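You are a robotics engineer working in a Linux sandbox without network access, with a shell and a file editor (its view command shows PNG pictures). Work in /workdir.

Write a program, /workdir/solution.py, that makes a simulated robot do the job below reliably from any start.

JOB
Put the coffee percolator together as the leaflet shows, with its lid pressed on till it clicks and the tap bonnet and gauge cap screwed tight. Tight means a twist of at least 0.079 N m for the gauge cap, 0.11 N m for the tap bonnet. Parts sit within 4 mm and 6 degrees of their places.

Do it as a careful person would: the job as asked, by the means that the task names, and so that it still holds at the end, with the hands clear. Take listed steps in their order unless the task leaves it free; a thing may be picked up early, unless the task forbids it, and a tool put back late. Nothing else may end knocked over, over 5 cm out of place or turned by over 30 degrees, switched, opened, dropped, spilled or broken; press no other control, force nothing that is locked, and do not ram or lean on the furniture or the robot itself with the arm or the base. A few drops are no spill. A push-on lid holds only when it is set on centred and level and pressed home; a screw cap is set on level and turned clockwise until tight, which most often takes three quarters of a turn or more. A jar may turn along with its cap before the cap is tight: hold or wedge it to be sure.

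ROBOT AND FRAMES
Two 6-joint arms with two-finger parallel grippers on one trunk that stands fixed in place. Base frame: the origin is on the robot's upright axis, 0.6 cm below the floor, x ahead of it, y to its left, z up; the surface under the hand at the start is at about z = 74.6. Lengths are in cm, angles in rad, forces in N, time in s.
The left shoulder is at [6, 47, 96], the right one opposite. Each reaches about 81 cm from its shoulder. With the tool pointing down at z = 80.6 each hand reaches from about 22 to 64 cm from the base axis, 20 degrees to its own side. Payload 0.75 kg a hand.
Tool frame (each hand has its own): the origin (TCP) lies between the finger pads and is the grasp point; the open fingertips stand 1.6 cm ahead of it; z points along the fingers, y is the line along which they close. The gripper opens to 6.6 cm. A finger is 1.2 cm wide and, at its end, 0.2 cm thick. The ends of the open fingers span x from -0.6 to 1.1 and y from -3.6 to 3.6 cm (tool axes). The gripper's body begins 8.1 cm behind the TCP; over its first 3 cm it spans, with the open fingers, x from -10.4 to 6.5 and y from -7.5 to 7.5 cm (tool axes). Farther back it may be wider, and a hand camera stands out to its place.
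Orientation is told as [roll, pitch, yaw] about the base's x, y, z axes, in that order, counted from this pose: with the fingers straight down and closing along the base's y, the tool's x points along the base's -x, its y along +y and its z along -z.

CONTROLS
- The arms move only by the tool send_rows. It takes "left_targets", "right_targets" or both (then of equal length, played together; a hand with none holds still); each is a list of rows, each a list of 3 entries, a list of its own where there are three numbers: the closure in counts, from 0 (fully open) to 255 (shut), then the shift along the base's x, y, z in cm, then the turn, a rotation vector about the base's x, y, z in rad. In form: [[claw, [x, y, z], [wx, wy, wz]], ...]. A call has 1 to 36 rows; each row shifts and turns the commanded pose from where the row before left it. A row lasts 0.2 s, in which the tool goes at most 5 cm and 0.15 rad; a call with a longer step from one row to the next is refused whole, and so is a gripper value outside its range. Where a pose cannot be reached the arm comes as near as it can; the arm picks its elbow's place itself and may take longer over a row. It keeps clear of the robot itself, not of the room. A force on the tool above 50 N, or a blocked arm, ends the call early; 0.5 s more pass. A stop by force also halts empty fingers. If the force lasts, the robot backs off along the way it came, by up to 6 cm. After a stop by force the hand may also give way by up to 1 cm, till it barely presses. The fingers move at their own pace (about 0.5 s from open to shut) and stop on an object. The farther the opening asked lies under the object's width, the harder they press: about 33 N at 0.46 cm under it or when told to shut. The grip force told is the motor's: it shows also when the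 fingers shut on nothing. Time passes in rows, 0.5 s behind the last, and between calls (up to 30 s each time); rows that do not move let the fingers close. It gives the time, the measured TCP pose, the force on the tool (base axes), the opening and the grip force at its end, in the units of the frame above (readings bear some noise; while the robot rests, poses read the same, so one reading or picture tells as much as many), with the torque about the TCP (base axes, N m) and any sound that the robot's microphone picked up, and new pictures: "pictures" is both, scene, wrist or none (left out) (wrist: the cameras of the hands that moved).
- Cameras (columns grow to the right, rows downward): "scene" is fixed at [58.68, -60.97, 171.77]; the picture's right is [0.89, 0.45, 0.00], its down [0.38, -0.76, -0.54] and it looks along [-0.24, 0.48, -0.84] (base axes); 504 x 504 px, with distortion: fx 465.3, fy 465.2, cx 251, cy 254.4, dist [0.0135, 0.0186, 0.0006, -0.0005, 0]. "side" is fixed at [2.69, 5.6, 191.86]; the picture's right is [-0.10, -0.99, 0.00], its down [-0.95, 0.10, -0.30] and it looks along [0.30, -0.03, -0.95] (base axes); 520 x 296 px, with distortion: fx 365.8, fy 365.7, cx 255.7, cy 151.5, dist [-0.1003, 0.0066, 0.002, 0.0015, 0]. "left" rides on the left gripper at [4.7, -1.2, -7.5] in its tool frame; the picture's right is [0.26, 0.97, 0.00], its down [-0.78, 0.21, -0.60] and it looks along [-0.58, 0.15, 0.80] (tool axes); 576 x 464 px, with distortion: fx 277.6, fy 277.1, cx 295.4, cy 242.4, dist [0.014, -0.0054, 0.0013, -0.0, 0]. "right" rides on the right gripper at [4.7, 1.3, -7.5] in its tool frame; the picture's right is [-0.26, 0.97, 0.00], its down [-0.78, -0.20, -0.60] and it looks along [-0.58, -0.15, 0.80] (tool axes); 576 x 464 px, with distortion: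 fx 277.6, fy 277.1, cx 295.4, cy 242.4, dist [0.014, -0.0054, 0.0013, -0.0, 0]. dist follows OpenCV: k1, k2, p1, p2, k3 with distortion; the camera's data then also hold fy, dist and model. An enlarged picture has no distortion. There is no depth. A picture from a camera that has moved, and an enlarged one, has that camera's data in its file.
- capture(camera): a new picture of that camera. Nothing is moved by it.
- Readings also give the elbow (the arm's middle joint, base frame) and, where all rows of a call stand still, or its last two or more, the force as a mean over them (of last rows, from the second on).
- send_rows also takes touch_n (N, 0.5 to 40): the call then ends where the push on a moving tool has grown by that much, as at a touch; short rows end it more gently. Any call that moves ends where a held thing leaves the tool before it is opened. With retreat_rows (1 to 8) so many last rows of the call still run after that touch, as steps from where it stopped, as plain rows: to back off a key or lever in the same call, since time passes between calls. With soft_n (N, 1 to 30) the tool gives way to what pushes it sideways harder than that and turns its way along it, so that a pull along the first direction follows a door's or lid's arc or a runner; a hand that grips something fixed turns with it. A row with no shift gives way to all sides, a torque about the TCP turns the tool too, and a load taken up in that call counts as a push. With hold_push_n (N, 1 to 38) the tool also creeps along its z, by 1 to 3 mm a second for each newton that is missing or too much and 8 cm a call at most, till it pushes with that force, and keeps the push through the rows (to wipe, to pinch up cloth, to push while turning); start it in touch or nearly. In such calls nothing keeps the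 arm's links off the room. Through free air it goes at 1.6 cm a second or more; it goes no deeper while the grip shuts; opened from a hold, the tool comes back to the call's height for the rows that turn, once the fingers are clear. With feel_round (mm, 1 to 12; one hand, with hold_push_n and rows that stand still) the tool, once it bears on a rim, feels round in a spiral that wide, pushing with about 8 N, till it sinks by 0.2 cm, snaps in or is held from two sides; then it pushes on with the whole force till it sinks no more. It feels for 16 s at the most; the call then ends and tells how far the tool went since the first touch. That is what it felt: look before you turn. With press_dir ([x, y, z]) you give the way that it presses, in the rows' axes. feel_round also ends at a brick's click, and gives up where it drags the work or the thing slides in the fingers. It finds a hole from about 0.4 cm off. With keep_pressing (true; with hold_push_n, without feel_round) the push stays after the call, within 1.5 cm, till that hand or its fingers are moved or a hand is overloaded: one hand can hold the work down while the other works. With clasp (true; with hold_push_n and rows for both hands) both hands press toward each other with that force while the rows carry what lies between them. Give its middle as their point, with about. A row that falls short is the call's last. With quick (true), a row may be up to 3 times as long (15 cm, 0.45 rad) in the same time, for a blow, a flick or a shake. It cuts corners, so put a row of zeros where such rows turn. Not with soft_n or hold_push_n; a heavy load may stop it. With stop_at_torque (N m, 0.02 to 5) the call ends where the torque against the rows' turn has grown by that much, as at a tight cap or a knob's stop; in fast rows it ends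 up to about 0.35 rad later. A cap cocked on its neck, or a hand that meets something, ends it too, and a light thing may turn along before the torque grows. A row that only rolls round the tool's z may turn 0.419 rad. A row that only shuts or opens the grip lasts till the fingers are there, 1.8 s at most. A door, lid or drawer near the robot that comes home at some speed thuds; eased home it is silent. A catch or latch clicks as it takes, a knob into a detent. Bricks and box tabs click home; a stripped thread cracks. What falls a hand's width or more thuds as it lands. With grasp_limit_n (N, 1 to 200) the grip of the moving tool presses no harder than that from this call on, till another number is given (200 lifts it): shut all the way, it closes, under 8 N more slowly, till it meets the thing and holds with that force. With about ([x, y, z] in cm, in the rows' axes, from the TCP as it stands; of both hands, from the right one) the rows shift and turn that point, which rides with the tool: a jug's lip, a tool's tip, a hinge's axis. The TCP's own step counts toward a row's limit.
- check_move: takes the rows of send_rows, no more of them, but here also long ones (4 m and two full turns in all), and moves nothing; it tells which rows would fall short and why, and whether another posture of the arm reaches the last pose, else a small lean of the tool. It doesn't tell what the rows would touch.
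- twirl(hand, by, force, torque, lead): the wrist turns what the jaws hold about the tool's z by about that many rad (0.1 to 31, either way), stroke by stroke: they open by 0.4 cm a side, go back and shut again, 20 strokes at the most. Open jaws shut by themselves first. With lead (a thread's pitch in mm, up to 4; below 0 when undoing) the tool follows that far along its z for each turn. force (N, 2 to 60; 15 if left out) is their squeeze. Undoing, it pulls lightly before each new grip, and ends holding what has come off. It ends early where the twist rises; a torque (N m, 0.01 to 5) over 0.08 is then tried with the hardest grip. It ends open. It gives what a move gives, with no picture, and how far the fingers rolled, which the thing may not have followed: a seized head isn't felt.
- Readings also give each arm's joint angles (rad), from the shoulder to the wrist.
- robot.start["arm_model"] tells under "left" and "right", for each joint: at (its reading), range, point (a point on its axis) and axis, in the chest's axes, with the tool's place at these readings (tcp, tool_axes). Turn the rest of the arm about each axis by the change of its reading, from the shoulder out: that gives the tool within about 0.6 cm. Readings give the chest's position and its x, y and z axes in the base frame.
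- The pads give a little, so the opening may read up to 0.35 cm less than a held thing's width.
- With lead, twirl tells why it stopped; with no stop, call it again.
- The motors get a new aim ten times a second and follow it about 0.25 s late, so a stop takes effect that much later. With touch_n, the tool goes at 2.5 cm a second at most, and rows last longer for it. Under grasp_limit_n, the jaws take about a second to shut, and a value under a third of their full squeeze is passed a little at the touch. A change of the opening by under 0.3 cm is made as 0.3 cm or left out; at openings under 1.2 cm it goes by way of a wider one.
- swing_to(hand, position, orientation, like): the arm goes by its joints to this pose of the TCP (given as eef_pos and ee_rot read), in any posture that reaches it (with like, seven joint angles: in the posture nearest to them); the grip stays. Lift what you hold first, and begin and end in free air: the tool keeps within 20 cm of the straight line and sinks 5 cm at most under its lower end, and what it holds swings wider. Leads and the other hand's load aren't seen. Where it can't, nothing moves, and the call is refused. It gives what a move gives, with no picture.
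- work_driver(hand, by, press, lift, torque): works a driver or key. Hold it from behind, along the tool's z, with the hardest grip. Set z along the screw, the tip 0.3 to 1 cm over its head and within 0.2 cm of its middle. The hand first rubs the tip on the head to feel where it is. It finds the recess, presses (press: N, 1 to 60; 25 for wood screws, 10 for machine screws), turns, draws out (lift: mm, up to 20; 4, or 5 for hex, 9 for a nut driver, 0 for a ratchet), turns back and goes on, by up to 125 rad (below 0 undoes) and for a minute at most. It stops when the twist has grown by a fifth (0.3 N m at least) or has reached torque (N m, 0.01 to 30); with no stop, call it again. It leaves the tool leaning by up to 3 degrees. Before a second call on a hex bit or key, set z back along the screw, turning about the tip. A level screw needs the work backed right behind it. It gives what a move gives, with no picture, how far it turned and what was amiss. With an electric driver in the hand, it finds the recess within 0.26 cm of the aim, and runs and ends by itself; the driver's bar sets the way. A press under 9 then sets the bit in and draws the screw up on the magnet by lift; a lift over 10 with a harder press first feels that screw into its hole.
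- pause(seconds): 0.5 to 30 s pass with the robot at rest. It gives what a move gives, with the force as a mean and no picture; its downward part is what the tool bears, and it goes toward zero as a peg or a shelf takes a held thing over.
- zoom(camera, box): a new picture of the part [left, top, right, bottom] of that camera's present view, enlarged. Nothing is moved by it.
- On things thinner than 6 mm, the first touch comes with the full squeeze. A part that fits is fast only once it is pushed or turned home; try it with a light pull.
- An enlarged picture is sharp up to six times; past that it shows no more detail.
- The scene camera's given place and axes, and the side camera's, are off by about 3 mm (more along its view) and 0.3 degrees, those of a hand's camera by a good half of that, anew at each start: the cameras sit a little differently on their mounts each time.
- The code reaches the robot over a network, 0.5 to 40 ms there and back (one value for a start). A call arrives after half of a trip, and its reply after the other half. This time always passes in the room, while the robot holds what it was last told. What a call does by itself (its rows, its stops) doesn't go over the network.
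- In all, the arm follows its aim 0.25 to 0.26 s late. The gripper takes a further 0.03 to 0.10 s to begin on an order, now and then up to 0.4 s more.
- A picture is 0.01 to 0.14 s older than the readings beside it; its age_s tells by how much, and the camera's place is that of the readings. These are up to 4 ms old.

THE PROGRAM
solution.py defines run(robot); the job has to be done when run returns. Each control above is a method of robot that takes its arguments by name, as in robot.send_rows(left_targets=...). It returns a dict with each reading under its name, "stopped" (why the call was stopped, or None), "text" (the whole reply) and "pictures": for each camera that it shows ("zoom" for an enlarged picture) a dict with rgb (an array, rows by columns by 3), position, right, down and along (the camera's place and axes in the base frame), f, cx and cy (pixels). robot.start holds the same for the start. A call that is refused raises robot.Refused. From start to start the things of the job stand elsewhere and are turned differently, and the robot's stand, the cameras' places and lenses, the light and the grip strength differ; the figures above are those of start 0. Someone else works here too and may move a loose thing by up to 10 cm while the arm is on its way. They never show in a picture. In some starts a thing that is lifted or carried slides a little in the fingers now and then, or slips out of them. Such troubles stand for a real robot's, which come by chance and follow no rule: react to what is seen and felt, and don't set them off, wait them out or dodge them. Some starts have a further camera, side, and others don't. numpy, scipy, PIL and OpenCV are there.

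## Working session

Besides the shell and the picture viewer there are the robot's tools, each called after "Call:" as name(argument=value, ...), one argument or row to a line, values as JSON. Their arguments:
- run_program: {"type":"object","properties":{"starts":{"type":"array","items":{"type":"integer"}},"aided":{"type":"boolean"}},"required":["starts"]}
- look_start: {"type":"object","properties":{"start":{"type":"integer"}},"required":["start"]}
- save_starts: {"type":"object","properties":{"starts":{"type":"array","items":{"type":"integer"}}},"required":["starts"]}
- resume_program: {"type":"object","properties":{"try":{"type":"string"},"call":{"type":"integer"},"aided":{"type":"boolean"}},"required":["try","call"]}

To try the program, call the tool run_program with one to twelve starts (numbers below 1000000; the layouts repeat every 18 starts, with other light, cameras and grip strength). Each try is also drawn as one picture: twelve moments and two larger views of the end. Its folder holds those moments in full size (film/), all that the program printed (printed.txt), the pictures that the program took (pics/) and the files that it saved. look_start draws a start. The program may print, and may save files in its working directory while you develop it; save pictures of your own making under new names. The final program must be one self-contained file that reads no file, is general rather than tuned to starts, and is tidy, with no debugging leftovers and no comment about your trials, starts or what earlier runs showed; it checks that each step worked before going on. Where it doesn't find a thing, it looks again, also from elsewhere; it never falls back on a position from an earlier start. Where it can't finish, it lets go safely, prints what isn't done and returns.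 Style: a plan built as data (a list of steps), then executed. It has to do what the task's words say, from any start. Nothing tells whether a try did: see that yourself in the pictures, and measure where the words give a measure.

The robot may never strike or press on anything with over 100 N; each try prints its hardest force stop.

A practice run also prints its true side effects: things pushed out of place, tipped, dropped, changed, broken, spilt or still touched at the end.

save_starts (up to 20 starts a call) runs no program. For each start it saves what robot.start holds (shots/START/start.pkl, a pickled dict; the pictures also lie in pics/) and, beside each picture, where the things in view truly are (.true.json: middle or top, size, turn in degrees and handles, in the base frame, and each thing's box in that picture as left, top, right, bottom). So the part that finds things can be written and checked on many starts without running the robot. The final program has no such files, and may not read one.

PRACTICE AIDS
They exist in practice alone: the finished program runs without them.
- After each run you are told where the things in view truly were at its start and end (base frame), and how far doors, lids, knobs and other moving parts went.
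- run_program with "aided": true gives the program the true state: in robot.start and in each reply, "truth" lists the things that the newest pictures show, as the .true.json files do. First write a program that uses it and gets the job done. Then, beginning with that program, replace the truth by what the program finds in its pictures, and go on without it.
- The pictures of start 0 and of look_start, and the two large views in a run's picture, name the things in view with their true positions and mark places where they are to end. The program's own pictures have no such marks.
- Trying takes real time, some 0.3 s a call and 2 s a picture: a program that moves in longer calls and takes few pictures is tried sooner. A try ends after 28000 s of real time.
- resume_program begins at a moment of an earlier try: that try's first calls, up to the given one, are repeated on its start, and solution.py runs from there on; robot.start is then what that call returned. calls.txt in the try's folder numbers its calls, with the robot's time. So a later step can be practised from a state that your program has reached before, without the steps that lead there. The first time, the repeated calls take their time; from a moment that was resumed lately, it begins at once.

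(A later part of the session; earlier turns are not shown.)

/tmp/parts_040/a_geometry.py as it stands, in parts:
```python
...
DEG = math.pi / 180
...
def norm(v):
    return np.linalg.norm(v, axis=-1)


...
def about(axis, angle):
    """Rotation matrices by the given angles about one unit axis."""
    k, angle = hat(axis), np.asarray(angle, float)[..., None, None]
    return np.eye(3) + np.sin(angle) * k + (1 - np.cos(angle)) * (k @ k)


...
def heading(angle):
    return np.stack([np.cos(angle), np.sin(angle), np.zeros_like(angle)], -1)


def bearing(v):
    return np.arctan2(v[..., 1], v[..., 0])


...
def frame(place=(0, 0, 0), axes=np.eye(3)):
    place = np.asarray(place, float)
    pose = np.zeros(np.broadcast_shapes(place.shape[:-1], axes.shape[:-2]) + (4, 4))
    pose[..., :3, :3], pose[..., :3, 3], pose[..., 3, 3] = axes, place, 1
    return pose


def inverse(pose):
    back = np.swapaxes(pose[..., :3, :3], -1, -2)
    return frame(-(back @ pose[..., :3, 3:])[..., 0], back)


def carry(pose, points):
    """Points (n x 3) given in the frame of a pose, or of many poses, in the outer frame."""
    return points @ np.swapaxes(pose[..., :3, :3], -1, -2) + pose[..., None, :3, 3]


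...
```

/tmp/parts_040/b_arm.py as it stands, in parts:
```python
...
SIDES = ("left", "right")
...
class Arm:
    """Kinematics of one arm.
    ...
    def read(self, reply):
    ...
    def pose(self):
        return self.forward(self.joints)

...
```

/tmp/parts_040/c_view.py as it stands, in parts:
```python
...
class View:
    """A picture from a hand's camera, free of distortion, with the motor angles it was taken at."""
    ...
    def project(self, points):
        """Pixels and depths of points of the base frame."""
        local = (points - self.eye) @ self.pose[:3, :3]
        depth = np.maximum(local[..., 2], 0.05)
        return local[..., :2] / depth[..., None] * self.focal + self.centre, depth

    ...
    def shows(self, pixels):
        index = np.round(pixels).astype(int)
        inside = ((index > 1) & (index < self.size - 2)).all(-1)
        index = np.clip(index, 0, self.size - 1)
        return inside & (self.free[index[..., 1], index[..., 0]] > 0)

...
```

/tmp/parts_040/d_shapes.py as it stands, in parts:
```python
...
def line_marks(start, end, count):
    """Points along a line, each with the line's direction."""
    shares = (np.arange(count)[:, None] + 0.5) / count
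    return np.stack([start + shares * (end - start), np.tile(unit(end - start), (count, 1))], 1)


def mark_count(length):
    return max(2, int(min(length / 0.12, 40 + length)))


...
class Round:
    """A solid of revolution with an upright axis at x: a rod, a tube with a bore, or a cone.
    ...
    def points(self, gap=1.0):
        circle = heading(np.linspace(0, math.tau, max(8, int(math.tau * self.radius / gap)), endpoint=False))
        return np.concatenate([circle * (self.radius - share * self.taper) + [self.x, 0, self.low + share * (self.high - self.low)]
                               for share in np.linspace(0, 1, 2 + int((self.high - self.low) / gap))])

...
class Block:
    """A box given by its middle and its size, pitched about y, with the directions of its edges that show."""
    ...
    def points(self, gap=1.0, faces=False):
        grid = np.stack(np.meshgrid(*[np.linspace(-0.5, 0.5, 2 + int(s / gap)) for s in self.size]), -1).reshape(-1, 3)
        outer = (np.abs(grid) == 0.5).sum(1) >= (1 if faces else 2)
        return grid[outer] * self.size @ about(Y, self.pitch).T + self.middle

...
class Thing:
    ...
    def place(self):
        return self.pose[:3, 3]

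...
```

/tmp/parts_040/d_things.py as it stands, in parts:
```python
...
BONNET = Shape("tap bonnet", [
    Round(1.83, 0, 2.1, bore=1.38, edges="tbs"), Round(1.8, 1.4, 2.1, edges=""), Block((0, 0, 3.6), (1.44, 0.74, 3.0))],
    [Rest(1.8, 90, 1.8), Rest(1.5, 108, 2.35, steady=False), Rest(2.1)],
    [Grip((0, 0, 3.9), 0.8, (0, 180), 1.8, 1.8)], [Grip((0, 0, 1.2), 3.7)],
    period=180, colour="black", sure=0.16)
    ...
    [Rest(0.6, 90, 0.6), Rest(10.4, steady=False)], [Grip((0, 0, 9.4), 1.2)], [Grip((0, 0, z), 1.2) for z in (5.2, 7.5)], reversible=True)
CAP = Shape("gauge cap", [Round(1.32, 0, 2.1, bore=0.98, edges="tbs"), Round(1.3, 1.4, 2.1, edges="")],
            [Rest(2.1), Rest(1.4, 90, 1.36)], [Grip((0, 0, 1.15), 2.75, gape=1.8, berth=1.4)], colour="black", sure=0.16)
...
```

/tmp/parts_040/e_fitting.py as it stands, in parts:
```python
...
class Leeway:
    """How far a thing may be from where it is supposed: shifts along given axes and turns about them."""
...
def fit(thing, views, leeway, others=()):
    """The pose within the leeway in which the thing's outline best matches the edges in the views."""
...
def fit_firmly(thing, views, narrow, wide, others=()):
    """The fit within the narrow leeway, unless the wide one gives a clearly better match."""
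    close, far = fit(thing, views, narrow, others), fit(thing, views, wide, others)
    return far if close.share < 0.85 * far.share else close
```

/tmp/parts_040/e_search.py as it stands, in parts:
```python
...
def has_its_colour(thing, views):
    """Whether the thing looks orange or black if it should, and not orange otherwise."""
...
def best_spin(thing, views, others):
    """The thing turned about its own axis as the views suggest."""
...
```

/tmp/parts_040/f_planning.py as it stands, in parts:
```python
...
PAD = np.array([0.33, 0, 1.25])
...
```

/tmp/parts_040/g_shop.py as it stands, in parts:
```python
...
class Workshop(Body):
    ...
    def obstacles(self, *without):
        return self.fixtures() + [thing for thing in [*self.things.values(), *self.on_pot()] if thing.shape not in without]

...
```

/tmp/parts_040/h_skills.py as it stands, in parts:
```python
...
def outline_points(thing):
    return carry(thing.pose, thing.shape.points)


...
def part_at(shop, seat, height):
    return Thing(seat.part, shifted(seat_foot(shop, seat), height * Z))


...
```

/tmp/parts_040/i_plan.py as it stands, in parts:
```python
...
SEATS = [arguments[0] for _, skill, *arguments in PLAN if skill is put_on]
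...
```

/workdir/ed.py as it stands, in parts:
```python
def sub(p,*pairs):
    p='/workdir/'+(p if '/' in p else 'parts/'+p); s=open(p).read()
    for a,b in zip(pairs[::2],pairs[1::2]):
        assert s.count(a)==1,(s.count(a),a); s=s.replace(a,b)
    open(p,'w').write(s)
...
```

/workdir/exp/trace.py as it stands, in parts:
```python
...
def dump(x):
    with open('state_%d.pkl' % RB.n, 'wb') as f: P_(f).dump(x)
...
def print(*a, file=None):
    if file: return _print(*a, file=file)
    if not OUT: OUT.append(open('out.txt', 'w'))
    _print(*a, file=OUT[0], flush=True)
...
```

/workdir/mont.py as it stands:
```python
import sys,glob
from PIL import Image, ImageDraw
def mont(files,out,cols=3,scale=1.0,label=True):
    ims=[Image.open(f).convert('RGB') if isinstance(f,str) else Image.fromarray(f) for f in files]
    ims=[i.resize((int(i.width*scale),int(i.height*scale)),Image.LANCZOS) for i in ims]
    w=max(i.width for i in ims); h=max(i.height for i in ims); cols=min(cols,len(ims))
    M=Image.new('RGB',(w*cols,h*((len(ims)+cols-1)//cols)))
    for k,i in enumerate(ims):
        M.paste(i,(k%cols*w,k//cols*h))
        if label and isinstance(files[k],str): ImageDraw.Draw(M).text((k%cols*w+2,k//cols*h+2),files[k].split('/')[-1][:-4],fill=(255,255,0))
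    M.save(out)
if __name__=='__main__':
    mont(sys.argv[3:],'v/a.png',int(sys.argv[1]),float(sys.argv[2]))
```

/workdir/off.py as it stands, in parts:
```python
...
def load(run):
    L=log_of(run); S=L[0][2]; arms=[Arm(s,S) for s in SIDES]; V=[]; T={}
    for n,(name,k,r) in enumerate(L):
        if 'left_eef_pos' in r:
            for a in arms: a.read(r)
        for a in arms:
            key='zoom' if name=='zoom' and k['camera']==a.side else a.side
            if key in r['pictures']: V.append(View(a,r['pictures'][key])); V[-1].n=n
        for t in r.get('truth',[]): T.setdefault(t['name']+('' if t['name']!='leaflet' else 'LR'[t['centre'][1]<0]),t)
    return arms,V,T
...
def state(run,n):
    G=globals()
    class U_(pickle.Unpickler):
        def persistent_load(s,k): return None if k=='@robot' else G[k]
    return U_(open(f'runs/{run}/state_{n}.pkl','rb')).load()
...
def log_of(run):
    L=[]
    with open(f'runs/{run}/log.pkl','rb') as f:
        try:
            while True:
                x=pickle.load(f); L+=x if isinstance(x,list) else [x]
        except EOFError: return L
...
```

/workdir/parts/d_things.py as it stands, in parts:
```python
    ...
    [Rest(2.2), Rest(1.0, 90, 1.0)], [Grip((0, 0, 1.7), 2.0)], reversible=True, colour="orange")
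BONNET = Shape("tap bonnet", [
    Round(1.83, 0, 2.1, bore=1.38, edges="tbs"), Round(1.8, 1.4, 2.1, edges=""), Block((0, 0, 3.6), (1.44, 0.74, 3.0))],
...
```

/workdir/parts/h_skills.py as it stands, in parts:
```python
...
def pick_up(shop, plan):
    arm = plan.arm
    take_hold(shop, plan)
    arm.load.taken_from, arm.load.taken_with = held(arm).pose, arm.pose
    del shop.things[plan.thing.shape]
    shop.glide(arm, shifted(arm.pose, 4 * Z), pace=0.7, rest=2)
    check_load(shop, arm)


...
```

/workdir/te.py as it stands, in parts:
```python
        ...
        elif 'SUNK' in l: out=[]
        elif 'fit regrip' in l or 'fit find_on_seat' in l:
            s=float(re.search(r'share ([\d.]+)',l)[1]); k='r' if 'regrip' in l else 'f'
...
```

```bash
cd /workdir && python3 te.py bonnet 038 039 040 | cut -c1-200; cat parts/e_fitting.py
```

```text
038_18 [z1.33>1.33 x-0.04 S8.65 F9] h8.50 r28 h8.40 r26 h8.26 r31 h8.19 r27 h8.10 r28 h8.09 f35
038_21 [z1.27>1.28 x0.01 S8.63 F14] h8.52 r35 h8.42 r32 h8.32 r32 h8.29 r33 h8.19 r32 h8.15 f36
038_22 [z1.24>1.24 x-0.01 S10.04 F-0] [z1.23>1.23 x-0.00 S8.63 F13] h8.54 r38 h8.24 r42 h8.32 r38 h8.25 r42 h8.13 r38 h8.05 f34
038_23 [z1.21>1.21 x-0.05 S8.40 F9] h8.15 r33 h8.17 r30 h8.12 r30 h8.04 r30 h7.95 r29 h8.06 f30
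038_28 [z1.28>1.25 x0.06 S8.49 F11] h8.39 r30 h8.31 r31 h8.21 r30 h8.20 r31 h8.04 r32 h8.04 f31
038_29 [z1.05>1.34 x0.04 S8.67 F8] h8.49 r33 h8.45 r28 h8.32 r31 h8.16 r31 h8.18 r32 h8.06 f34
038_31 [z1.22>1.22 x0.06 S8.55 F9] h8.35 r34 h8.28 r34 h8.26 r34 h8.21 r35 h8.13 r35 h8.09 f31
038_34 [z0.99>0.99 x0.04 S8.63 F9] h8.48 r39 h8.43 r33 h8.32 r35 h8.25 r33 h8.25 r31 h8.14 f14 TROUBLE f32 TROUBLE f31 h8.11 f38
038_35 [z1.21>1.19 x0.08 S8.54 F4] h8.41 r38 h8.40 r36 h8.29 r35 h8.01 r34 h8.16 r33 h8.04 f32
038_38 [z1.27>1.29 x-0.01 S8.49 F10] h8.30 r29 h8.34 r28 h8.21 r28 h8.11 r27 h7.96 r28 h8.12 f31
039_40 [z1.54>1.72 x0.86 S10.09 F-1] [z1.70>1.68 x0.91 S8.47 F10] h8.06 TROUBLE f31 h8.24 r34 h8.21 r30 h8.09 r30 h8.03 r31 h8.04 f28
039_42 [z1.07>1.12 x0.14 S8.66 F8] h8.33 r33 h8.37 r32 h8.17 r31 h8.17 r33 h7.96 r33 h8.11 f32
039_43 [z1.06>1.05 x0.17 S8.62 F10] h8.46 r37 h8.40 r37 h8.28 r37 h8.22 r35 h8.17 r35 h8.12 f29
039_44 [z1.10>1.14 x0.11 S8.97 F9] [z1.17>1.50 x0.08 S8.89 F9] h8.51 r31 h8.47 r35 h8.43 r33 h8.27 r37 h8.16 r32 h8.19 f31
039_45 [z1.29>1.28 x0.04 S8.62 F5] h8.47 r30 h8.41 r30 h8.29 r30 h8.25 r28 h8.16 r29 h8.14 f23
039_46 [z1.05>1.04 x0.08 S8.72 F8] h8.38 r32 h8.30 r31 h8.20 r31 h8.23 r32 h8.04 r32 h8.06 f34
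039_48 [z1.09>1.07 x0.05 S8.37 F7] h8.17 r29 h8.13 r27 h8.08 r30 h8.02 r29 h8.08 r29 h8.04 f29
039_50 [z1.17>1.17 x0.09 S8.67 F11] h8.52 r34 h8.44 r33 h8.34 r31 h8.30 r33 h8.21 r32 h8.19 f30
039_51 [z1.26>1.29 x0.12 S8.85 F10] h8.42 r27 h8.34 r29 h8.23 r28 h8.18 r27 h8.12 r26 h8.10 f27
039_55 [z1.20>1.20 x0.08 S10.28 F-0] [z1.18>1.18 x0.09 S8.58 F12] h8.29 r33 h8.28 r34 h8.22 r32 h8.08 r34 h8.08 r35 h8.11 f31
040_180 [z1.39>1.42 x-0.02 S8.60 F11] h8.51 r30 h8.38 r28 h8.37 r31 h8.36 r30 h8.22 r31 h8.11 f29
040_181 [z1.17>1.17 x-0.05 S8.70 F12] h8.56 r33 h8.45 r32 h8.33 r34 h8.23 r31 h8.17 r31 h8.14 f27
040_182 [z1.13>1.09 x-0.01 S8.93 F6] [z1.08>1.06 x0.01 S8.61 F9] h8.52 r32 h8.43 r31 h8.35 r29 h8.25 r32 h8.13 r33 h8.05 f29
040_183 [z1.20>1.18 x0.04 S8.52 F15] h8.40 r34 h8.33 r33 h8.12 r34 h7.98 r31 h8.01 r32 h8.00 f28
040_184 [z1.13>1.15 x0.06 S8.57 F11] h8.39 r32 h8.27 r32 h8.16 r32 h8.08 r30 h8.04 r31 h8.09 f28
040_185 [z0.98>0.81 x0.14 S8.54 F9] h8.33 r30 h8.15 r33 h8.06 r33 h8.07 r36 h8.03 r34 h8.08 f32
040_186 [z1.21>1.19 x0.04 S8.58 F6] h8.40 r32 h8.19 r31 h8.10 r32 h8.02 r31 h8.00 r33 h8.06 f30
040_187 [z1.12>1.10 x0.00 S8.59 F12] h8.44 r37 h8.41 r33 h8.29 r35 h8.24 r33 h8.12 r34 h8.11 f31
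040_188 [z1.21>1.20 x0.06 S8.52 F10] h8.44 r34 h8.37 r36 h8.30 r33 h8.21 r33 h8.12 r32 h8.08 f31
040_189 TROUBLE [z1.43>1.45 x-0.01 S8.60 F11] h8.45 r35 h8.47 r33 h8.32 r33 h8.24 r31 h8.10 r33 h8.01 f36
040_43 [z1.14>1.10 x0.03 S8.62 F11] h8.52 r38 h8.48 r35 h8.56 r36 h8.26 r35 h8.19 r36 h8.11 f27
040_46 [z1.08>1.07 x0.05 S8.68 F13] h8.48 r38 h8.67 r36 h8.37 r36 h8.29 r36 h8.25 r35 h8.22 f31


# --------------------------------------------------------------------------- fitting shapes to pictures

@dataclass
class Leeway:
    """How far a thing may be from where it is supposed: shifts along given axes and turns about them."""
    shifts: tuple
    turns: tuple = (0, 0, 0)
    origin: np.ndarray = None

    def moves(self, thing):
        """The pivot, and one row of shift and turn for each freedom."""
        origin = frame(thing.place) if self.origin is None else self.origin
        sizes = np.r_[self.shifts, self.turns]
        return origin[:3, 3], (np.kron(np.eye(2), origin[:3, :3].T) * sizes[:, None])[sizes > 0]


JUST_THERE = Leeway((0.04, 0.04, 0.04))


def moved(thing, pivot, move):
    return Thing(thing.shape, frame(pivot + move[:3], rot(move[3:])) @ frame(-pivot) @ thing.pose)


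class Sighting:
    """The edges of a thing that one view should show, and how their pixels go along with its moves."""

    def __init__(self, thing, view, others, pivot, moves):
        points, directions = thing.outline(view.eye)
        pixels, depth = view.project(points)
        along = (view.project(points + 0.01 * directions)[0] - pixels) * (100 * depth / view.focal[0])[:, None]
        seen = view.shows(pixels) & (depth > 1)
        for hiding in [thing, *others, *(load for load in view.loads if load.shape is not thing.shape)]:
            if seen.any():
                seen[seen] = ~hiding.hides(view.eye, points[seen], 0.02 if hiding is thing else -0.03)
        self.view, self.seen, self.pixels = view, seen, pixels[seen]
        self.normals = unit(along[seen, ::-1] * [1, -1]).astype(np.float32)
        self.weights = np.minimum(norm(along[seen]), 1)
        self.scale = view.focal[0] / depth[seen].mean() if seen.any() else 1.0
        shifts = moves[:, None, :3] + np.cross(moves[:, None, 3:], points[seen] - pivot)
        self.flow = (view.project(points[seen] + 1e-3 * shifts)[0] - self.pixels) * 1e3

    def level(self, width):
        """The size of picture in which an edge is about so many pixels wide."""
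        return int(np.clip(math.log2(max(width, 1)), 0, 5))

    def support(self, guesses, width):
        pixels = self.pixels + np.tensordot(guesses, self.flow, 1)
        return self.view.edges_at(pixels, self.normals, self.level(width))[1] @ self.weights

    def nearest_edges(self, width):
        """For each pixel, how far along its normal an edge is and how clear."""
        level = self.level(width / 2.5)
        steps = np.arange(-12, 13) * max(width / 5, 0.5)
        pixels = self.pixels[:, None] + steps[:, None] * self.normals[:, None]
        strength, clear = self.view.edges_at(pixels, self.normals[:, None], level)
        strength = ndimage.gaussian_filter1d(strength, 0.8, axis=1)
        left, here, right = strength[:, :-2], strength[:, 1:-1], strength[:, 2:]
        clear = clear[:, 1:-1] * ((here > left) & (here >= right))
        best = np.arange(len(here)), np.argmax(clear * np.sqrt(here) * np.exp(-0.5 * (steps[1:-1] / width) ** 2), 1)
        fine = 0.5 * (right - left)[best] / np.maximum((2 * here - left - right)[best], 1e-6)
        return steps[1:-1][best[1]] + np.clip(fine, -1, 1) * (steps[1] - steps[0]), clear[best]


@dataclass
class Fit:
    """A thing as the views show it, with the share of its edge points that they bear out, of so many expected."""
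    thing: Thing
    share: float = 0.0
    expected: float = 0.0


def sightings(thing, views, others, pivot, moves):
    found = (Sighting(thing, view, others, pivot, moves) for view in views)
    return [sighting for sighting in found if len(sighting.pixels) >= 6]


def rough_guesses(found, freedoms):
    """Searches the leeway from coarse to fine; returns the few guesses that lay most edges right."""
    random = np.random.default_rng(0)
    across = np.concatenate([np.sum(s.flow * s.normals, -1) / s.scale for s in found], 1)
    effects, directions = np.linalg.eigh(across @ across.T / across.shape[1])
    effects = np.sqrt(np.maximum(effects, 1e-12))
    finest = max(0.015, 0.5 / max(s.scale for s in found))
    grain = finest
    while np.prod(np.maximum(4 * effects / grain, 1)) > 1200:
        grain *= 1.2
    guesses = random.uniform(-2, 2, (1500, freedoms))
    guesses[:300] /= 2
    while True:
        support = sum(s.support(guesses, grain * s.scale) for s in found) * np.exp(-0.012 * np.sum(guesses ** 2, 1))
        kept = []
        for _ in range(8):
            kept.append(guesses[support.argmax()])
            support[norm((guesses - kept[-1]) @ directions * effects) < 1.5 * grain] *= 0.01
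        if grain < finest:
            return kept[:3]
        spread = random.normal(size=(50, 1, freedoms)) * np.minimum(0.6 * grain / effects, 0.5) @ directions.T
        guesses = np.concatenate([kept, *(kept + spread)])
        grain *= 0.6


def refine(thing, views, others, pivot, moves, guess):
    """Draws the thing's outline onto the nearest edges, by least squares."""
    for reach in (0.08, 0.05, 0.03, 0.025):
        found = sightings(moved(thing, pivot, guess @ moves), views, others, pivot + guess @ moves[:, :3], moves)
        if not found:
            return Fit(thing)
        widths = [max(reach * s.scale, 0.6 + 12 * reach) for s in found]
        edges = [s.nearest_edges(width) for s, width in zip(found, widths)]
        off = np.concatenate([edge[0] / width for edge, width in zip(edges, widths)])
        slope = np.concatenate([np.sum(s.flow * s.normals, -1) / width for s, width in zip(found, widths)], 1)
        counts = np.concatenate([s.weights for s in found])
        clear = counts * np.concatenate([edge[1] for edge in edges])
        step = np.zeros(len(moves))
        for _ in range(5):
            weight = clear / (1 + (off - step @ slope) ** 2) ** 2
            step = np.linalg.solve(slope * weight @ slope.T + np.eye(len(moves)), slope @ (weight * off) - guess)
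        guess = guess + step
    return Fit(moved(thing, pivot, guess @ moves), weight.sum() / max(counts.sum(), 25 * len(views)), counts.sum())


def fit(thing, views, leeway, others=()):
    """The pose within the leeway in which the thing's outline best matches the edges in the views."""
    pivot, moves = leeway.moves(thing)
    found = sightings(thing, views, others, pivot, moves)
    if not found:
        return Fit(thing)
    return max((refine(thing, views, others, pivot, moves, guess) for guess in rough_guesses(found, len(moves))),
               key=lambda result: result.share)


def fit_firmly(thing, views, narrow, wide, others=()):
    """The fit within the narrow leeway, unless the wide one gives a clearly better match."""
    close, far = fit(thing, views, narrow, others), fit(thing, views, wide, others)
    return far if close.share < 0.85 * far.share else close
```

```bash
cd /workdir && sed -n 1,75p parts/d_shapes.py; grep -n "def has_its_colour" -A22 parts/e_search.py; grep -n "colour" parts/*.py | grep -v "^parts/d_things" | cut -c1-170; grep -n "class View" -A32 parts/c_view.py
```

```text
# --------------------------------------------------------------------------- shapes

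FAR = 6.0


def line_marks(start, end, count):
    """Points along a line, each with the line's direction."""
    shares = (np.arange(count)[:, None] + 0.5) / count
    return np.stack([start + shares * (end - start), np.tile(unit(end - start), (count, 1))], 1)


def mark_count(length):
    return max(2, int(min(length / 0.12, 40 + length)))


@dataclass(frozen=True)
class Round:
    """A solid of revolution with an upright axis at x: a rod, a tube with a bore, or a cone.

    Its edges that show in pictures are among: top, bottom, sides, inner top, j for inner bottom.
    Fine ones show only to an eye within sight.
    """
    radius: float
    low: float
    high: float
    bore: float = 0.0
    taper: float = 0.0
    x: float = 0.0
    edges: str = "tbsi"
    sight: float = math.inf

    def distance(self, points):
        r, z = np.hypot(points[..., 0] - self.x, points[..., 1]), points[..., 2]
        slope = self.taper / (self.high - self.low)
        mantle = (r - self.radius + slope * (z - self.low)) / math.hypot(1, slope)
        radial = r - self.radius + min(self.taper, 0)
        if self.bore:
            radial = np.maximum(radial, self.bore - r)
        axial = np.maximum(self.low - z, z - self.high)
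        return np.maximum(mantle, np.where((radial > 0) & (axial > 0), np.hypot(radial, axial), np.maximum(radial, axial)))

    def points(self, gap=1.0):
        circle = heading(np.linspace(0, math.tau, max(8, int(math.tau * self.radius / gap)), endpoint=False))
        return np.concatenate([circle * (self.radius - share * self.taper) + [self.x, 0, self.low + share * (self.high - self.low)]
                               for share in np.linspace(0, 1, 2 + int((self.high - self.low) / gap))])

    def outline(self, eye):
        """Points on the edges as seen from the eye, each with the edge's direction."""
        marks = [np.zeros((0, 2, 3))]
        foot, top = np.array([[self.x, 0, self.low], [self.x, 0, self.high]])
        for name, centre, radius in (("t", top, self.radius - self.taper), ("b", foot, self.radius),
                                     ("i", top, self.bore), ("j", foot, self.bore)):
            if name in self.edges and radius and norm(eye - centre) < self.sight:
                out = heading(np.linspace(0, math.tau, mark_count(math.tau * radius), endpoint=False))
                marks.append(np.stack([centre + radius * out, out[:, [1, 0, 2]] * [-1, 1, 0]], 1))
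        radius_at_eye = self.radius - self.taper * (eye[2] - self.low) / (self.high - self.low)
        away = norm((eye - foot)[:2])
        if "s" in self.edges and abs(radius_at_eye) < away:
            for out in heading(bearing(eye - foot) + np.array([1, -1]) * math.acos(radius_at_eye / away)):
                marks.append(line_marks(foot + self.radius * out, top + (self.radius - self.taper) * out,
                                        mark_count(self.high - self.low)))
        return np.concatenate(marks)

    def hides(self, eye, points, shrink):
        """Whether the solid stands between the eye and each point."""
        eye, rays = eye - [self.x, 0, 0], points - eye
        ends = (np.array([[self.low + shrink], [self.high - shrink]]) - eye[2]) / (rays[:, 2] + 1e-9)
        first, last = np.maximum(ends.min(0), 0), np.minimum(ends.max(0), 1)
        slope = self.taper / (self.high - self.low)
        radius, growth = self.radius - shrink * math.hypot(1, slope) - slope * (eye[2] - self.low), -slope * rays[:, 2]
        deepest = (radius * growth - rays[:, :2] @ eye[:2]) / (np.sum(rays[:, :2] ** 2, 1) - growth ** 2 + 1e-9)
        shares = np.array([first, last, np.clip(deepest, first, last)])
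        r = np.hypot(eye[0] + shares * rays[:, 0], eye[1] + shares * rays[:, 1])
44:def has_its_colour(thing, views):
45-    """Whether the thing looks orange or black if it should, and not orange otherwise."""
46-    body = 0.85 * (carry(thing.pose, thing.shape.points) - thing.middle) + thing.middle
47-    ring = thing.place + (thing.shape.radius + 3) * heading(np.arange(0, math.tau, 0.5))
48-    inside, outside = [], []
49-    for view in views:
50-        for colours, points in ((inside, body), (outside, ring)):
51-            pixels = view.project(points)[0]
52-            column, row = pixels[view.shows(pixels)].round().astype(int).T
53-            colours.extend(view.rgb[row, column])
54-    if not inside or not outside:
55-        return False
56-    red, green, blue = np.median(inside, axis=0)
57-    if thing.shape.colour == "black":
58-        return np.percentile(np.max(inside, axis=1), 15) < 0.4 * np.percentile(outside, 70)
59-    return (red > 1.25 * green and red > 1.6 * blue + 15) == (thing.shape.colour == "orange")
60-
61-
62-def prolongations(thing):
63-    """The shifts that prolong a lying rod; unlike a line of the furniture, its edges must not go on there."""
64-    is_rod = thing.shape.height > 8 and abs(thing.axis[2]) < 0.5
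65-    return np.outer([1, -1] if is_rod else [], (thing.shape.height + 1) * heading(bearing(thing.axis)))
66-
parts/c_view.py:67:        """The picture's gradient in its strongest colour, at a size halved so many times."""
parts/d_shapes.py:151:    colour: str = ""
parts/e_search.py:44:def has_its_colour(thing, views):
parts/e_search.py:50:        for colours, points in ((inside, body), (outside, ring)):
parts/e_search.py:53:            colours.extend(view.rgb[row, column])
parts/e_search.py:57:    if thing.shape.colour == "black":
parts/e_search.py:59:    return (red > 1.25 * green and red > 1.6 * blue + 15) == (thing.shape.colour == "orange")
parts/e_search.py:127:                if not has_its_colour(result.thing, views):
parts/h_skills.py:425:    if result.share < seat.part.sure or (seat.part.colour and not has_its_colour(result.thing, views)):
18:class View:
19-    """A picture from a hand's camera, free of distortion, with the motor angles it was taken at."""
20-
21-    def __init__(self, arm, picture):
22-        self.arm, self.opening = arm, arm.opening
23-        self.focal = np.array([picture["f"], picture.get("fy", picture["f"])])
24-        self.centre = np.array([picture["cx"], picture["cy"]]) - 0.5
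25-        self.rgb = np.asarray(picture["rgb"], np.uint8)
26-        if "dist" in picture:
27-            lens = np.array([[self.focal[0], 0, self.centre[0]], [0, self.focal[1], self.centre[1]], [0, 0, 1]])
28-            maps = cv2.initUndistortRectifyMap(lens, np.array(picture["dist"], float), None, lens,
29-                                               self.rgb.shape[1::-1], cv2.CV_32FC1)
30-            self.rgb = cv2.remap(self.rgb, *maps, cv2.INTER_CUBIC, borderMode=cv2.BORDER_REPLICATE)
31-        self.size = np.array(self.rgb.shape[1::-1])
32-        self.told_pose = camera_pose(picture)
33-        self.told_mount = inverse(arm.told_pose(arm.motors)) @ self.told_pose
34-        self.levels = {}
35-        self.place()
36-        self.loads = [Thing(arm.load.shape, self.tool @ arm.load.pose)] if arm.load else []
37-
38-    def place(self):
39-        """Works out by the arm's calibration where the camera was and what the fingers hide."""
40-        self.motors = self.arm.told_angles(self.told_pose @ inverse(self.arm.told_mount))
41-        self.tool = self.arm.forward(self.motors + self.arm.offsets)
42-        self.pose = self.tool @ self.arm.mount
43-        self.eye = self.pose[:3, 3]
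44-        self.free = np.ones(self.rgb.shape[:2], np.uint8)
45-        for piece in finger_pieces(self.opening):
46-            hull = cv2.convexHull(np.clip(self.project(carry(self.tool, piece))[0], -2e4, 2e4).round().astype(np.int32))
47-            cv2.fillConvexPoly(self.free, hull, 0)
48-            cv2.polylines(self.free, [hull], True, 0, 2 + int(0.02 * self.focal[0]))
49-
50-    def project(self, points):
```

```bash
cd /workdir && sed -n 140,190p parts/d_shapes.py; cat > t18.py <<'E'
"""collect the views and the guesses of all fits of the cap and bonnet"""
from off import *
import re
from multiprocessing import Pool
def one(run):
    t=open(f'runs/{run}/out.txt').read()
    m=re.search(r'== #(\d+) step 9 .*',t,re.S); shop=state(run,int(m[1]))[0]
    ns={int(a):b for a,b in re.findall(r'#(\d+) fit (\w+) gauge cap',m[0])}
    L=log_of(run); out=[]
    for n,(name,k,r) in enumerate(L):
        if 'left_eef_pos' in r:
            for a in shop.arms: a.read(r)
        who=ns.get(n) or ('find_on_seat0' if ns.get(n+3)=='find_on_seat' else None)
        if who and name=='zoom':
            a=shop.arms[SIDES.index(k['camera'])]
            out.append(dict(n=n,who=who,pic=r['pictures']['zoom'],arm={k:v for k,v in a.__dict__.items() if k not in('load',)}))
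    pickle.dump((out,shop.things[CAP].pose if CAP in shop.things else None,shop.pot.pose),open(f'v/cap_{run}.pkl','wb'))
Pool(3).map(one,[r[5:] for r in sorted(glob.glob('runs/03[89]*')+glob.glob('runs/040*'))])
E
python3 t18.py; cat > t19.py <<'E'
from off import *
def views(run):
    out,cap,pot=pickle.load(open(f'v/cap_{run}.pkl','rb')); V=[]
    for o in out:
        a=Arm.__new__(Arm); a.__dict__.update(o['arm'],load=None); v=View(a,o['pic']); v.n,v.who=o['n'],o['who']; V.append(v)
    return V,cap,pot
RUNS=[r[6:-4] for r in sorted(glob.glob('v/cap_*.pkl'))]
if __name__=='__main__':
  ims=[]
  for run in ('040_start180','040_start188','040_start183','039_start46'):
    V,cap,pot=views(run); T=[v for v in V if v.who=='take_hold'][:3]
    th=fit(Thing(CAP,cap),T,Leeway((.3,.3,.3))).thing; v=T[-1]
    R,A=np.meshgrid(np.linspace(1.55,1.15,81),np.linspace(0,math.tau,1200),indexing='ij')
    p=v.project((th.place+2.1*Z+R[...,None]*heading(A)).reshape(-1,3))[0].reshape(81,1200,2).astype(np.float32)
    im=cv2.remap(v.rgb,p[...,0],p[...,1],cv2.INTER_CUBIC); im=(255*(im/255.)**.5).astype(np.uint8)
    for r in (1.4,1.3): im[int(round((1.55-r)*200)),::6]=(255,0,0)
    ims+=[im,np.full((4,1200,3),255,np.uint8)]
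  cv2.imwrite('v/a.png',np.vstack(ims)[...,::-1])
E
python3 t19.py
```

```text
    It looks the same after a turn by its period, or after any turn if that is zero.
    Its spare grips serve only to move it about on the table.
    It is surely there where a close view bears out so large a share of its edges.
    """
    name: str
    solids: list
    rests: list = field(default_factory=list)
    grips: list = field(default_factory=list)
    spare_grips: list = field(default_factory=list)
    period: int = 0
    reversible: bool = False
    colour: str = ""
    sure: float = 0.27

    def __post_init__(self):
        self.points = np.concatenate([solid.points() for solid in self.solids])
        self.low, self.high = self.points.min(0), self.points.max(0)
        self.bounds = Block(tuple((self.low + self.high) / 2), tuple(self.high - self.low))
        self.radius, self.height = norm(self.points[:, :2]).max(), self.high[2]

    def distance(self, points):
        return np.min([solid.distance(points) for solid in self.solids], axis=0)


@dataclass(eq=False)
class Thing:
    shape: Shape
    pose: np.ndarray

    @property
    def place(self):
        return self.pose[:3, 3]

    @property
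    def axis(self):
        return self.pose[:3, 2]

    @property
    def middle(self):
        return self.place + self.axis * self.shape.height / 2

    def local(self, points):
        return (points - self.place) @ self.pose[:3, :3]

    def distance(self, points):
        local = self.local(points)
        near = ((local > self.shape.low - FAR) & (local < self.shape.high + FAR)).all(-1)
        distance = np.full(points.shape[:-1], FAR)
        if near.any():
            distance[near] = np.minimum(self.shape.distance(local[near]), FAR)
        return distance
```

View /workdir/v/a.png

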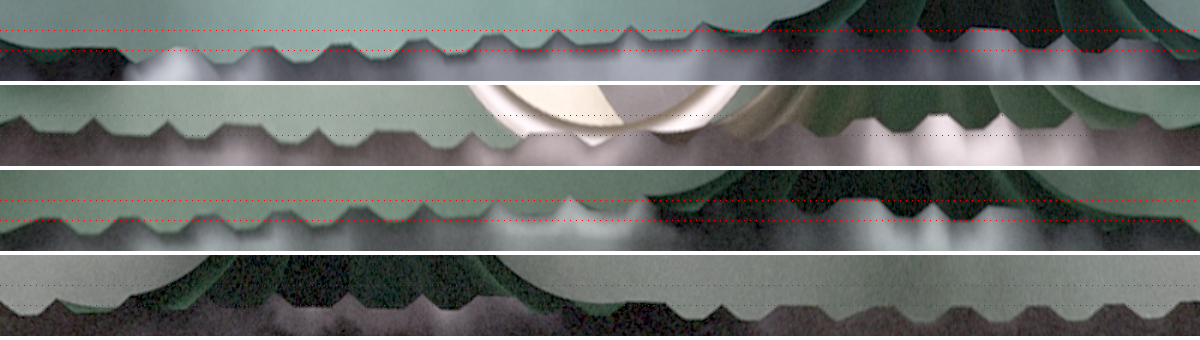

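```bash
cd /workdir && python3 - <<'E'
from ed import *
sub('parts/d_shapes.py','''    Fine ones show only to an eye within sight.
''','''    Fine ones show only to an eye within sight. Ribs may stand out from it, which double its rims.
''','''    sight: float = math.inf

''','''    sight: float = math.inf
    ribs: float = 0.0

''','''        for name, centre, radius in (("t", top, self.radius - self.taper), ("b", foot, self.radius),
                                     ("i", top, self.bore), ("j", foot, self.bore)):
''','''        over_ribs = self.ribs and self.radius + self.ribs
        for name, centre, radius in (("t", top, self.radius - self.taper), ("b", foot, self.radius), ("t", top, over_ribs),
                                     ("b", foot, over_ribs), ("i", top, self.bore), ("j", foot, self.bore)):
''','''            for out in heading(bearing(eye - foot) + np.array([1, -1]) * math.acos(radius_at_eye / away)):
                marks.append(line_marks(foot + self.radius * out, top + (self.radius - self.taper) * out,
                                        mark_count(self.high - self.low)))
''','''            side = self.radius + 0.85 * self.ribs
            for out in heading(bearing(eye - foot) + np.array([1, -1]) * math.acos(radius_at_eye / away)):
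                marks.append(line_marks(foot + side * out, top + (side - self.taper) * out, mark_count(self.high - self.low)))
''')
E
cat > t20.py <<'E'
from t19 import *
from multiprocessing import Pool
def shape(r,ribs,h=2.1): return replace(CAP,solids=[Round(r,0,h,bore=.98,edges='tbs',ribs=ribs),Round(r-.02,1.4,h,edges='')])
VAR=eval(sys.argv[1])
def one(run):
    V,cap,pot=views(run); res=[]
    for var in VAR:
        S=shape(*var); T=[v for v in V if v.who=='take_hold']; first=[v.n for v in V if v.who=='check_load'][0]
        T=[v for v in T if v.n<first][-3:]
        g=Thing(S,frame([*carry(T[-1].tool,(PAD*Z)[None])[0][:2],cap[2,3]])); r=fit(g,T,Leeway((.3,.3,.3)))
        loc=(inverse(T[-1].tool)@r.thing.pose); z0=loc[2,3]-1.15; out=[]
        for v in V:
            if v.who=='check_load':
                p=v.tool@frame(loc[:3,3]*[1,0,1],about(X,math.pi)); pads=v.tool@frame((0,0,1.25))
                f=fit(Thing(S,p),[v],Leeway((0.3,0.03,0.45),(0.01,0.12,0),pads)); l=inverse(v.tool)@f.thing.pose
                out.append([l[0,3]-loc[0,3],l[1,3],l[2,3]-loc[2,3],l[0,2]/DEG,f.share])
        res.append((r.share,r.thing.place[2]-cap[2,3],np.array(out)))
    return res
R=Pool(2).map(one,RUNS)
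for i,var in enumerate(VAR):
    A=np.concatenate([r[i][2] for r in R]); D=np.concatenate([r[i][2]-r[i][2].mean(0) for r in R])
    print(var,'table share',np.percentile([r[i][0] for r in R],[0,50]),'dz',np.percentile([r[i][1] for r in R],[10,50,90]))
    print('  x y z tilt share: median',np.median(A,0),'sd',A.std(0),'within',D.std(0),'min share',A[:,4].min(),'z pct',np.percentile(A[:,2],[2,10,90,98]))
E
export OMP_NUM_THREADS=1; time python3 t20.py "[(1.32,0),(1.29,.08),(1.27,.08),(1.31,.08),(1.29,0)]"
```

```text
(1.32, 0) table share [0.23 0.31] dz [0.08 0.18 0.3 ]
  x y z tilt share: median [-0.08 -0.    0.18 -0.    0.37] sd [0.08 0.02 0.15 1.45 0.04] within [0.05 0.01 0.09 1.11 0.02] min share 0.2928956154441735 z pct [-0.1  -0.01  0.39  0.5 ]
(1.29, 0.08) table share [0.21 0.28] dz [0.03 0.12 0.19]
  x y z tilt share: median [-0.04 -0.01  0.14 -0.29  0.31] sd [0.04 0.02 0.09 1.39 0.02] within [0.02 0.01 0.07 1.03 0.01] min share 0.2659364911495202 z pct [-0.05  0.    0.23  0.27]
(1.27, 0.08) table share [0.2  0.27] dz [0.11 0.2  0.33]
  x y z tilt share: median [-0.04 -0.    0.15 -0.17  0.3 ] sd [0.05 0.02 0.1  1.67 0.02] within [0.02 0.01 0.07 1.16 0.01] min share 0.24477663080972265 z pct [-0.1   0.    0.26  0.31]
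(1.31, 0.08) table share [0.23 0.3 ] dz [-0.06  0.01  0.07]
  x y z tilt share: median [-0.03 -0.02  0.12 -0.41  0.31] sd [0.04 0.02 0.09 1.7  0.03] within [0.02 0.01 0.07 1.4  0.02] min share 0.25158269748720985 z pct [-0.04 -0.02  0.2   0.26]
(1.29, 0) table share [0.21 0.3 ] dz [0.15 0.31 0.43]
  x y z tilt share: median [-0.08  0.    0.18  0.08  0.37] sd [0.1  0.01 0.17 1.68 0.05] within [0.06 0.01 0.1  1.26 0.02] min share 0.2894180492798489 z pct [-0.14 -0.04  0.4   0.59]
real	0m16.841s
user	0m27.957s
sys	0m2.360s
```

```bash
cd /workdir && export OMP_NUM_THREADS=1; python3 t20.py "[(1.315,.085),(1.31,.07),(1.325,.075)]"
python3 - <<'E'
s=open('t18.py').read().replace("step 9 .*'","step 7 .*?== '").replace('gauge cap','tap bonnet').replace('v/cap_','v/bon_').replace('shop.things[CAP].pose if CAP in shop.things else None','frame(shop.table*Z)')
open('t18b.py','w').write(s)
open('t19b.py','w').write(open('t19.py').read().replace('v/cap_','v/bon_'))
s=open('t20.py').read().replace('t19','t19b').replace("replace(CAP,solids=[Round(r,0,h,bore=.98,edges='tbs',ribs=ribs),Round(r-.02,1.4,h,edges='')])","replace(BONNET,solids=[Round(r,0,h,bore=1.38,edges='tbs',ribs=ribs),Round(r-.02,1.4,h,edges=''),BONNET.solids[2]])")
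s=s.replace("first=[v.n for v in V if v.who=='check_load'][0]","first=[v.n for v in V if v.who=='check_load'][-1]").replace("if v.who=='check_load':","if v.who=='check_load' and v.n>T[-1].n:")
s=s.replace("cap[2,3]]))","cap[2,3]],about(Z,bearing(T[-1].tool[:3,0]))))").replace("Leeway((.3,.3,.3))","Leeway((.3,.3,.3),(0,0,.05))")
open('t20b.py','w').write(s)
E
python3 t18b.py; python3 t20b.py "[(1.83,0),(1.74,.11),(1.77,.11),(1.80,.11),(1.80,.08),(1.83,.08)]"
```

```text
(1.315, 0.085) table share [0.23 0.29] dz [-0.11 -0.03 -0.01]
  x y z tilt share: median [-0.03 -0.02  0.08 -0.52  0.31] sd [0.04 0.02 0.09 1.26 0.03] within [0.02 0.01 0.07 0.95 0.02] min share 0.23753958751947632 z pct [-0.06 -0.03  0.17  0.23]
(1.31, 0.07) table share [0.23 0.29] dz [-0.03  0.03  0.09]
  x y z tilt share: median [-0.04 -0.02  0.14 -0.23  0.31] sd [0.04 0.02 0.08 0.88 0.02] within [0.02 0.01 0.06 0.65 0.02] min share 0.26258478466140506 z pct [-0.02 -0.    0.2   0.25]
(1.325, 0.075) table share [0.24 0.3 ] dz [-0.13 -0.06  0.01]
  x y z tilt share: median [-0.04 -0.02  0.09 -0.48  0.31] sd [0.04 0.02 0.08 1.24 0.03] within [0.02 0.01 0.06 1.   0.02] min share 0.24659862678851757 z pct [-0.04 -0.02  0.17  0.23]
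(1.83, 0) table share [0.23 0.33] dz [-0.14  0.09  0.18]
  x y z tilt share: median [ 0.01  0.01 -0.03  0.28  0.32] sd [0.07 0.03 0.16 1.05 0.04] within [0.03 0.01 0.09 0.79 0.02] min share 0.22817923382829403 z pct [-0.34 -0.17  0.16  0.44]
(1.74, 0.11) table share [0.2  0.29] dz [-0.15  0.07  0.15]
  x y z tilt share: median [ 0.   -0.   -0.03  0.15  0.29] sd [0.07 0.03 0.13 0.64 0.03] within [0.02 0.01 0.07 0.45 0.02] min share 0.15810429774818224 z pct [-0.22 -0.12  0.05  0.42]
(1.77, 0.11) table share [0.21 0.3 ] dz [-0.26 -0.08  0.01]
  x y z tilt share: median [ 0.   -0.02 -0.04 -0.05  0.3 ] sd [0.05 0.03 0.12 0.66 0.03] within [0.02 0.01 0.08 0.59 0.02] min share 0.20456142208469888 z pct [-0.23 -0.11  0.05  0.39]
(1.8, 0.11) table share [0.19 0.28] dz [-0.4  -0.22 -0.09]
  x y z tilt share: median [ 0.01 -0.04 -0.05 -0.3   0.3 ] sd [0.05 0.03 0.12 0.51 0.03] within [0.02 0.01 0.06 0.36 0.01] min share 0.22060708243079563 z pct [-0.22 -0.13  0.05  0.36]
(1.8, 0.08) table share [0.2  0.29] dz [-0.28 -0.1   0.01]
  x y z tilt share: median [-0.   -0.02 -0.04 -0.05  0.28] sd [0.05 0.03 0.12 0.66 0.03] within [0.02 0.01 0.07 0.45 0.01] min share 0.17989514543426002 z pct [-0.15 -0.12  0.1   0.38]
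(1.83, 0.08) table share [0.2  0.28] dz [-0.39 -0.23 -0.08]
  x y z tilt share: median [-0.   -0.04 -0.05 -0.18  0.28] sd [0.05 0.03 0.13 0.45 0.03] within [0.02 0.01 0.06 0.25 0.01] min share 0.2090166740453095 z pct [-0.21 -0.15  0.06  0.44]
```

```bash
cd /workdir && export OMP_NUM_THREADS=1; python3 - <<'E'
from ed import *
sub('parts/d_things.py','''    Round(1.83, 0, 2.1, bore=1.38, edges="tbs"), Round(1.8, 1.4, 2.1, edges=""), Block((0, 0, 3.6), (1.44, 0.74, 3.0))],''','''    Round(1.76, 0, 2.1, bore=1.38, edges="tbs", ribs=0.1), Round(1.74, 1.4, 2.1, edges=""), Block((0, 0, 3.6), (1.44, 0.74, 3.0))],''',
'Round(1.32, 0, 2.1, bore=0.98, edges="tbs")','Round(1.315, 0, 2.1, bore=0.98, edges="tbs", ribs=0.07)')
E
grep -l tour_views t*.py; cat > t21.py <<'E'
import sys
exec('from t19%s import *'%sys.argv[1].strip('-'))
from multiprocessing import Pool
S,seat=(BONNET,SEATS[6]) if sys.argv[1]=='b' else (CAP,SEATS[8])
def dark(thing,views):
    body=0.85*(carry(thing.pose,thing.shape.points)-thing.middle)+thing.middle; ring=thing.place+(thing.shape.radius+3)*heading(np.arange(0,math.tau,.5)); i,o=[],[]
    for v in views:
        for c,p in ((i,body),(o,ring)):
            px=v.project(p)[0]; a,b=px[v.shows(px)].round().astype(int).T; c.extend(v.rgb[b,a])
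    return np.percentile(np.max(i,1),[15,50])
def one(run):
    V,cap,pot=views(run); out=[]
    for i,v in enumerate(V):
        if v.who=='regrip':
            p=carry(v.tool,(PAD*Z)[None])[0]; k=min(sum(o[0]=='r' for o in out),4)
            g=Thing(S,frame([*p[:2],pot[2,3]+max(seat.depth-.14*(k+1),seat.home)],about(Z,bearing(v.tool[:3,0]))))
            L=[Leeway((f,f,.04),(0,0,.1*bool(S.period))) for f in (.2,.5)]
            a=max((fit_firmly(x,[v],*L) for x in (g,best_spin(g,[v],[]))),key=lambda r:r.share)
            b=fit(Thing(S,frame([*p[:2],pot[2,3]+seat.mouth+.15],a.thing.pose[:3,:3])),[v],Leeway((.4,.4,.05),(.06,.06,0)))
            out.append('r%.0f/%.0f'%(100*a.share,100*b.share))
    return run+' '+' '.join(out)
print('\n'.join(Pool(2).map(one,RUNS)))
E
python3 t21.py - | sed 's/start//' | paste - - | cut -c1-200; python3 t21.py b | sed 's/start//' | paste - - | cut -c1-200
```

```text
038_18 r33/27 r33/26 r30/24 r31/24	038_21 r39/30 r37/24 r32/23
038_22 r19/30 r19/19 r26/23 r31/25 r32/23	038_23 r26/22 r27/23 r29/22 r27/18
038_28 r36/27 r32/25 r34/24	038_29 r29/25 r35/29 r36/23
038_31 r14/17 r20/18 r15/18 r28/26 r28/22 r29/19 r27/16 r33/18	038_34 r39/26 r33/21 r34/21
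038_35 r34/23 r31/22 r32/24	038_38 r33/21 r36/24 r31/21
039_40 r32/28 r36/28 r34/26	039_42 r31/23 r33/23 r34/21
039_43 r37/27 r34/26 r34/25	039_44 r30/27 r28/24 r32/25
039_45 r29/19 r33/17 r28/16	039_46 r18/22 r18/25 r31/29 r31/28 r28/27
039_48 r30/26 r35/28 r31/24	039_50 r34/25 r36/27 r29/26
039_51 r31/23 r33/23 r31/20	039_55 r32/24 r35/22 r32/20
040_180 r19/24 r16/20 r18/16	040_181 r31/25 r28/25 r34/29
040_182 r27/17 r35/23 r33/23	040_183 r34/26 r28/27 r30/26
040_184 r28/18 r31/20 r33/22	040_185 r33/26 r36/24 r37/26
040_186 r35/21 r31/22 r31/19	040_187 r36/28 r32/26 r35/23
040_188 r22/29 r24/23 r16/20 r22/25 r19/20 r29/23 r28/19 r26/20 r30/24	040_189 r33/23 r31/25 r35/22
040_43 r32/25 r35/25 r37/23	040_46 r40/32 r33/23 r31/22
038_18 r27/21 r26/20 r27/21 r26/19 r26/18	038_21 r31/25 r33/23 r32/23 r34/22 r32/20
038_22 r35/25 r38/29 r36/28 r36/27 r37/26	038_23 r35/26 r33/24 r35/22 r33/21 r32/20
038_28 r32/23 r34/22 r30/23 r33/23 r33/22	038_29 r33/25 r30/23 r30/20 r28/20 r33/21
038_31 r31/29 r33/25 r34/24 r30/24 r33/24	038_34 r34/26 r33/23 r32/22 r34/21 r32/20
038_35 r35/25 r35/22 r33/24 r35/21 r32/21	038_38 r29/24 r31/24 r31/23 r30/22 r30/21
039_40 r28/25 r27/23 r29/22 r29/21	039_42 r28/24 r28/25 r29/21 r35/24 r30/22
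039_43 r29/24 r32/23 r32/22 r32/22 r31/20	039_44 r30/26 r29/25 r32/22 r33/23 r32/23
039_45 r25/20 r28/18 r29/18 r30/18 r27/17	039_46 r35/24 r33/22 r34/22 r32/21 r34/20
039_48 r30/24 r28/21 r30/20 r29/20 r31/18	039_50 r30/25 r31/22 r29/22 r29/22 r31/20
039_51 r27/22 r28/22 r28/20 r27/21 r28/18	039_55 r30/24 r32/25 r32/25 r29/25 r31/26
040_180 r25/22 r27/21 r25/25 r27/23 r27/22	040_181 r31/25 r31/23 r31/21 r29/21 r30/21
040_182 r25/22 r28/22 r29/21 r30/18 r30/20	040_183 r29/25 r31/24 r33/23 r33/20 r31/20
040_184 r25/22 r27/20 r27/20 r27/20 r26/19	040_185 r32/25 r32/24 r33/24 r33/23 r35/22
040_186 r29/25 r32/24 r32/22 r30/21 r31/21	040_187 r32/27 r33/26 r33/25 r31/26 r32/24
040_188 r30/31 r35/27 r33/23 r30/22 r32/23	040_189 r33/25 r31/25 r31/23 r29/22 r31/22
040_43 r31/27 r33/27 r30/26 r31/25 r32/22	040_46 r33/23 r34/24 r31/22 r31/23 r33/22
```

```bash
cd /workdir && export OMP_NUM_THREADS=1; cat > t22.py <<'E'
from off import *
import re
from multiprocessing import Pool
import off
def one(run):
    t=open(f'runs/{run}/out.txt').read(); L=log_of(run); res=[]
    for step,seat in ((7,SEATS[6]),(9,SEATS[8])):
        m=re.search(r'== #(\d+) step %d .*?== #(\d+)'%step,t,re.S)
        lined=int(re.search(r'#(\d+) state lined',m[0])[1])
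        bare=[int(n) for n in re.findall(r'#(\d+) fit check_pot',m[0]) if int(n)<lined-3][-1]
        seated=int(re.findall(r'#(\d+) SEAT',m[0])[-1])
        for n,st in ((bare,lined),(seated,int(m[2]))):
            shop=state(run,st)[0]; V=[]
            for a in shop.arms: a.load=None
            for i in range(n-8,n+1):
                name,k,r=L[i]
                if 'left_eef_pos' in r:
                    for a in shop.arms: a.read(r)
                if name in('zoom','capture'): V.append(View(shop.arms[SIDES.index(k['camera'])],r['pictures']['zoom' if name=='zoom' else k['camera']]))
            V=V[-4:]; points=outline_points(part_at(shop,seat,seat.home)); shop.fitted[seat.part]=frame((seat.x,0,seat.home)); others=shop.obstacles(seat.part)
            lee=[Leeway((0.25,0.25,0.3),(tilt,tilt,0.15*bool(seat.part.period)),frame(points.mean(0))) for tilt in (0.03,0.1)]
            r=max((fit_firmly(best_spin(part_at(shop,seat,seat.home+h),V,others),V,*lee,others) for h in (0,1.0)),key=lambda r:r.share)
            d=r.thing.place-part_at(shop,seat,seat.home).place
            res.append((r.share,d[2],norm(d[:2]),has_its_colour(r.thing,V)))
    return res
R=np.array(Pool(2).map(one,[r[5:] for r in sorted(glob.glob('runs/03[89]*')+glob.glob('runs/040*'))]))
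for i,name in enumerate(('bonnet bare','bonnet on','cap bare','cap on')):
    print(name,'share',np.sort((100*R[:,i,0]).round()).astype(int)); print('   dz',np.percentile(R[:,i,1],[0,10,50,90,100]),'xy',np.percentile(R[:,i,2],[0,10,50,90,100]),'colour ok',R[:,i,3].sum())
E
time python3 t22.py
```

```text
bonnet bare share [ 9 10 11 11 11 11 11 11 11 11 12 12 12 12 12 12 13 13 13 13 13 13 13 14 14 14 14 15 15 16 16 19]
   dz [-0.95 -0.8  -0.2   1.06  1.56] xy [0.15 0.31 0.5  0.66 1.  ] colour ok 9.0
bonnet on share [24 24 25 25 25 25 25 26 26 26 26 26 27 27 27 27 28 28 28 28 28 29 29 29 30 30 30 30 30 31 32 34]
   dz [-0.13 -0.05  0.02  0.05  0.1 ] xy [0.   0.01 0.03 0.06 0.25] colour ok 32.0
cap bare share [12 12 13 13 13 13 13 13 14 14 14 14 14 15 15 15 15 15 15 15 16 16 16 16 16 16 17 17 18 19 19 20]
   dz [-1.18 -0.66  0.31  0.51  0.96] xy [0.03 0.06 0.12 0.4  0.66] colour ok 24.0
cap on share [12 26 27 27 27 28 28 29 29 29 29 29 29 30 30 30 30 30 30 30 31 31 31 31 32 32 32 32 32 32 33 33]
   dz [-0.74 -0.07  0.02  0.09  0.13] xy [0.01 0.01 0.02 0.07 0.41] colour ok 32.0
real	1m28.825s
user	2m48.392s
sys	0m4.335s
```

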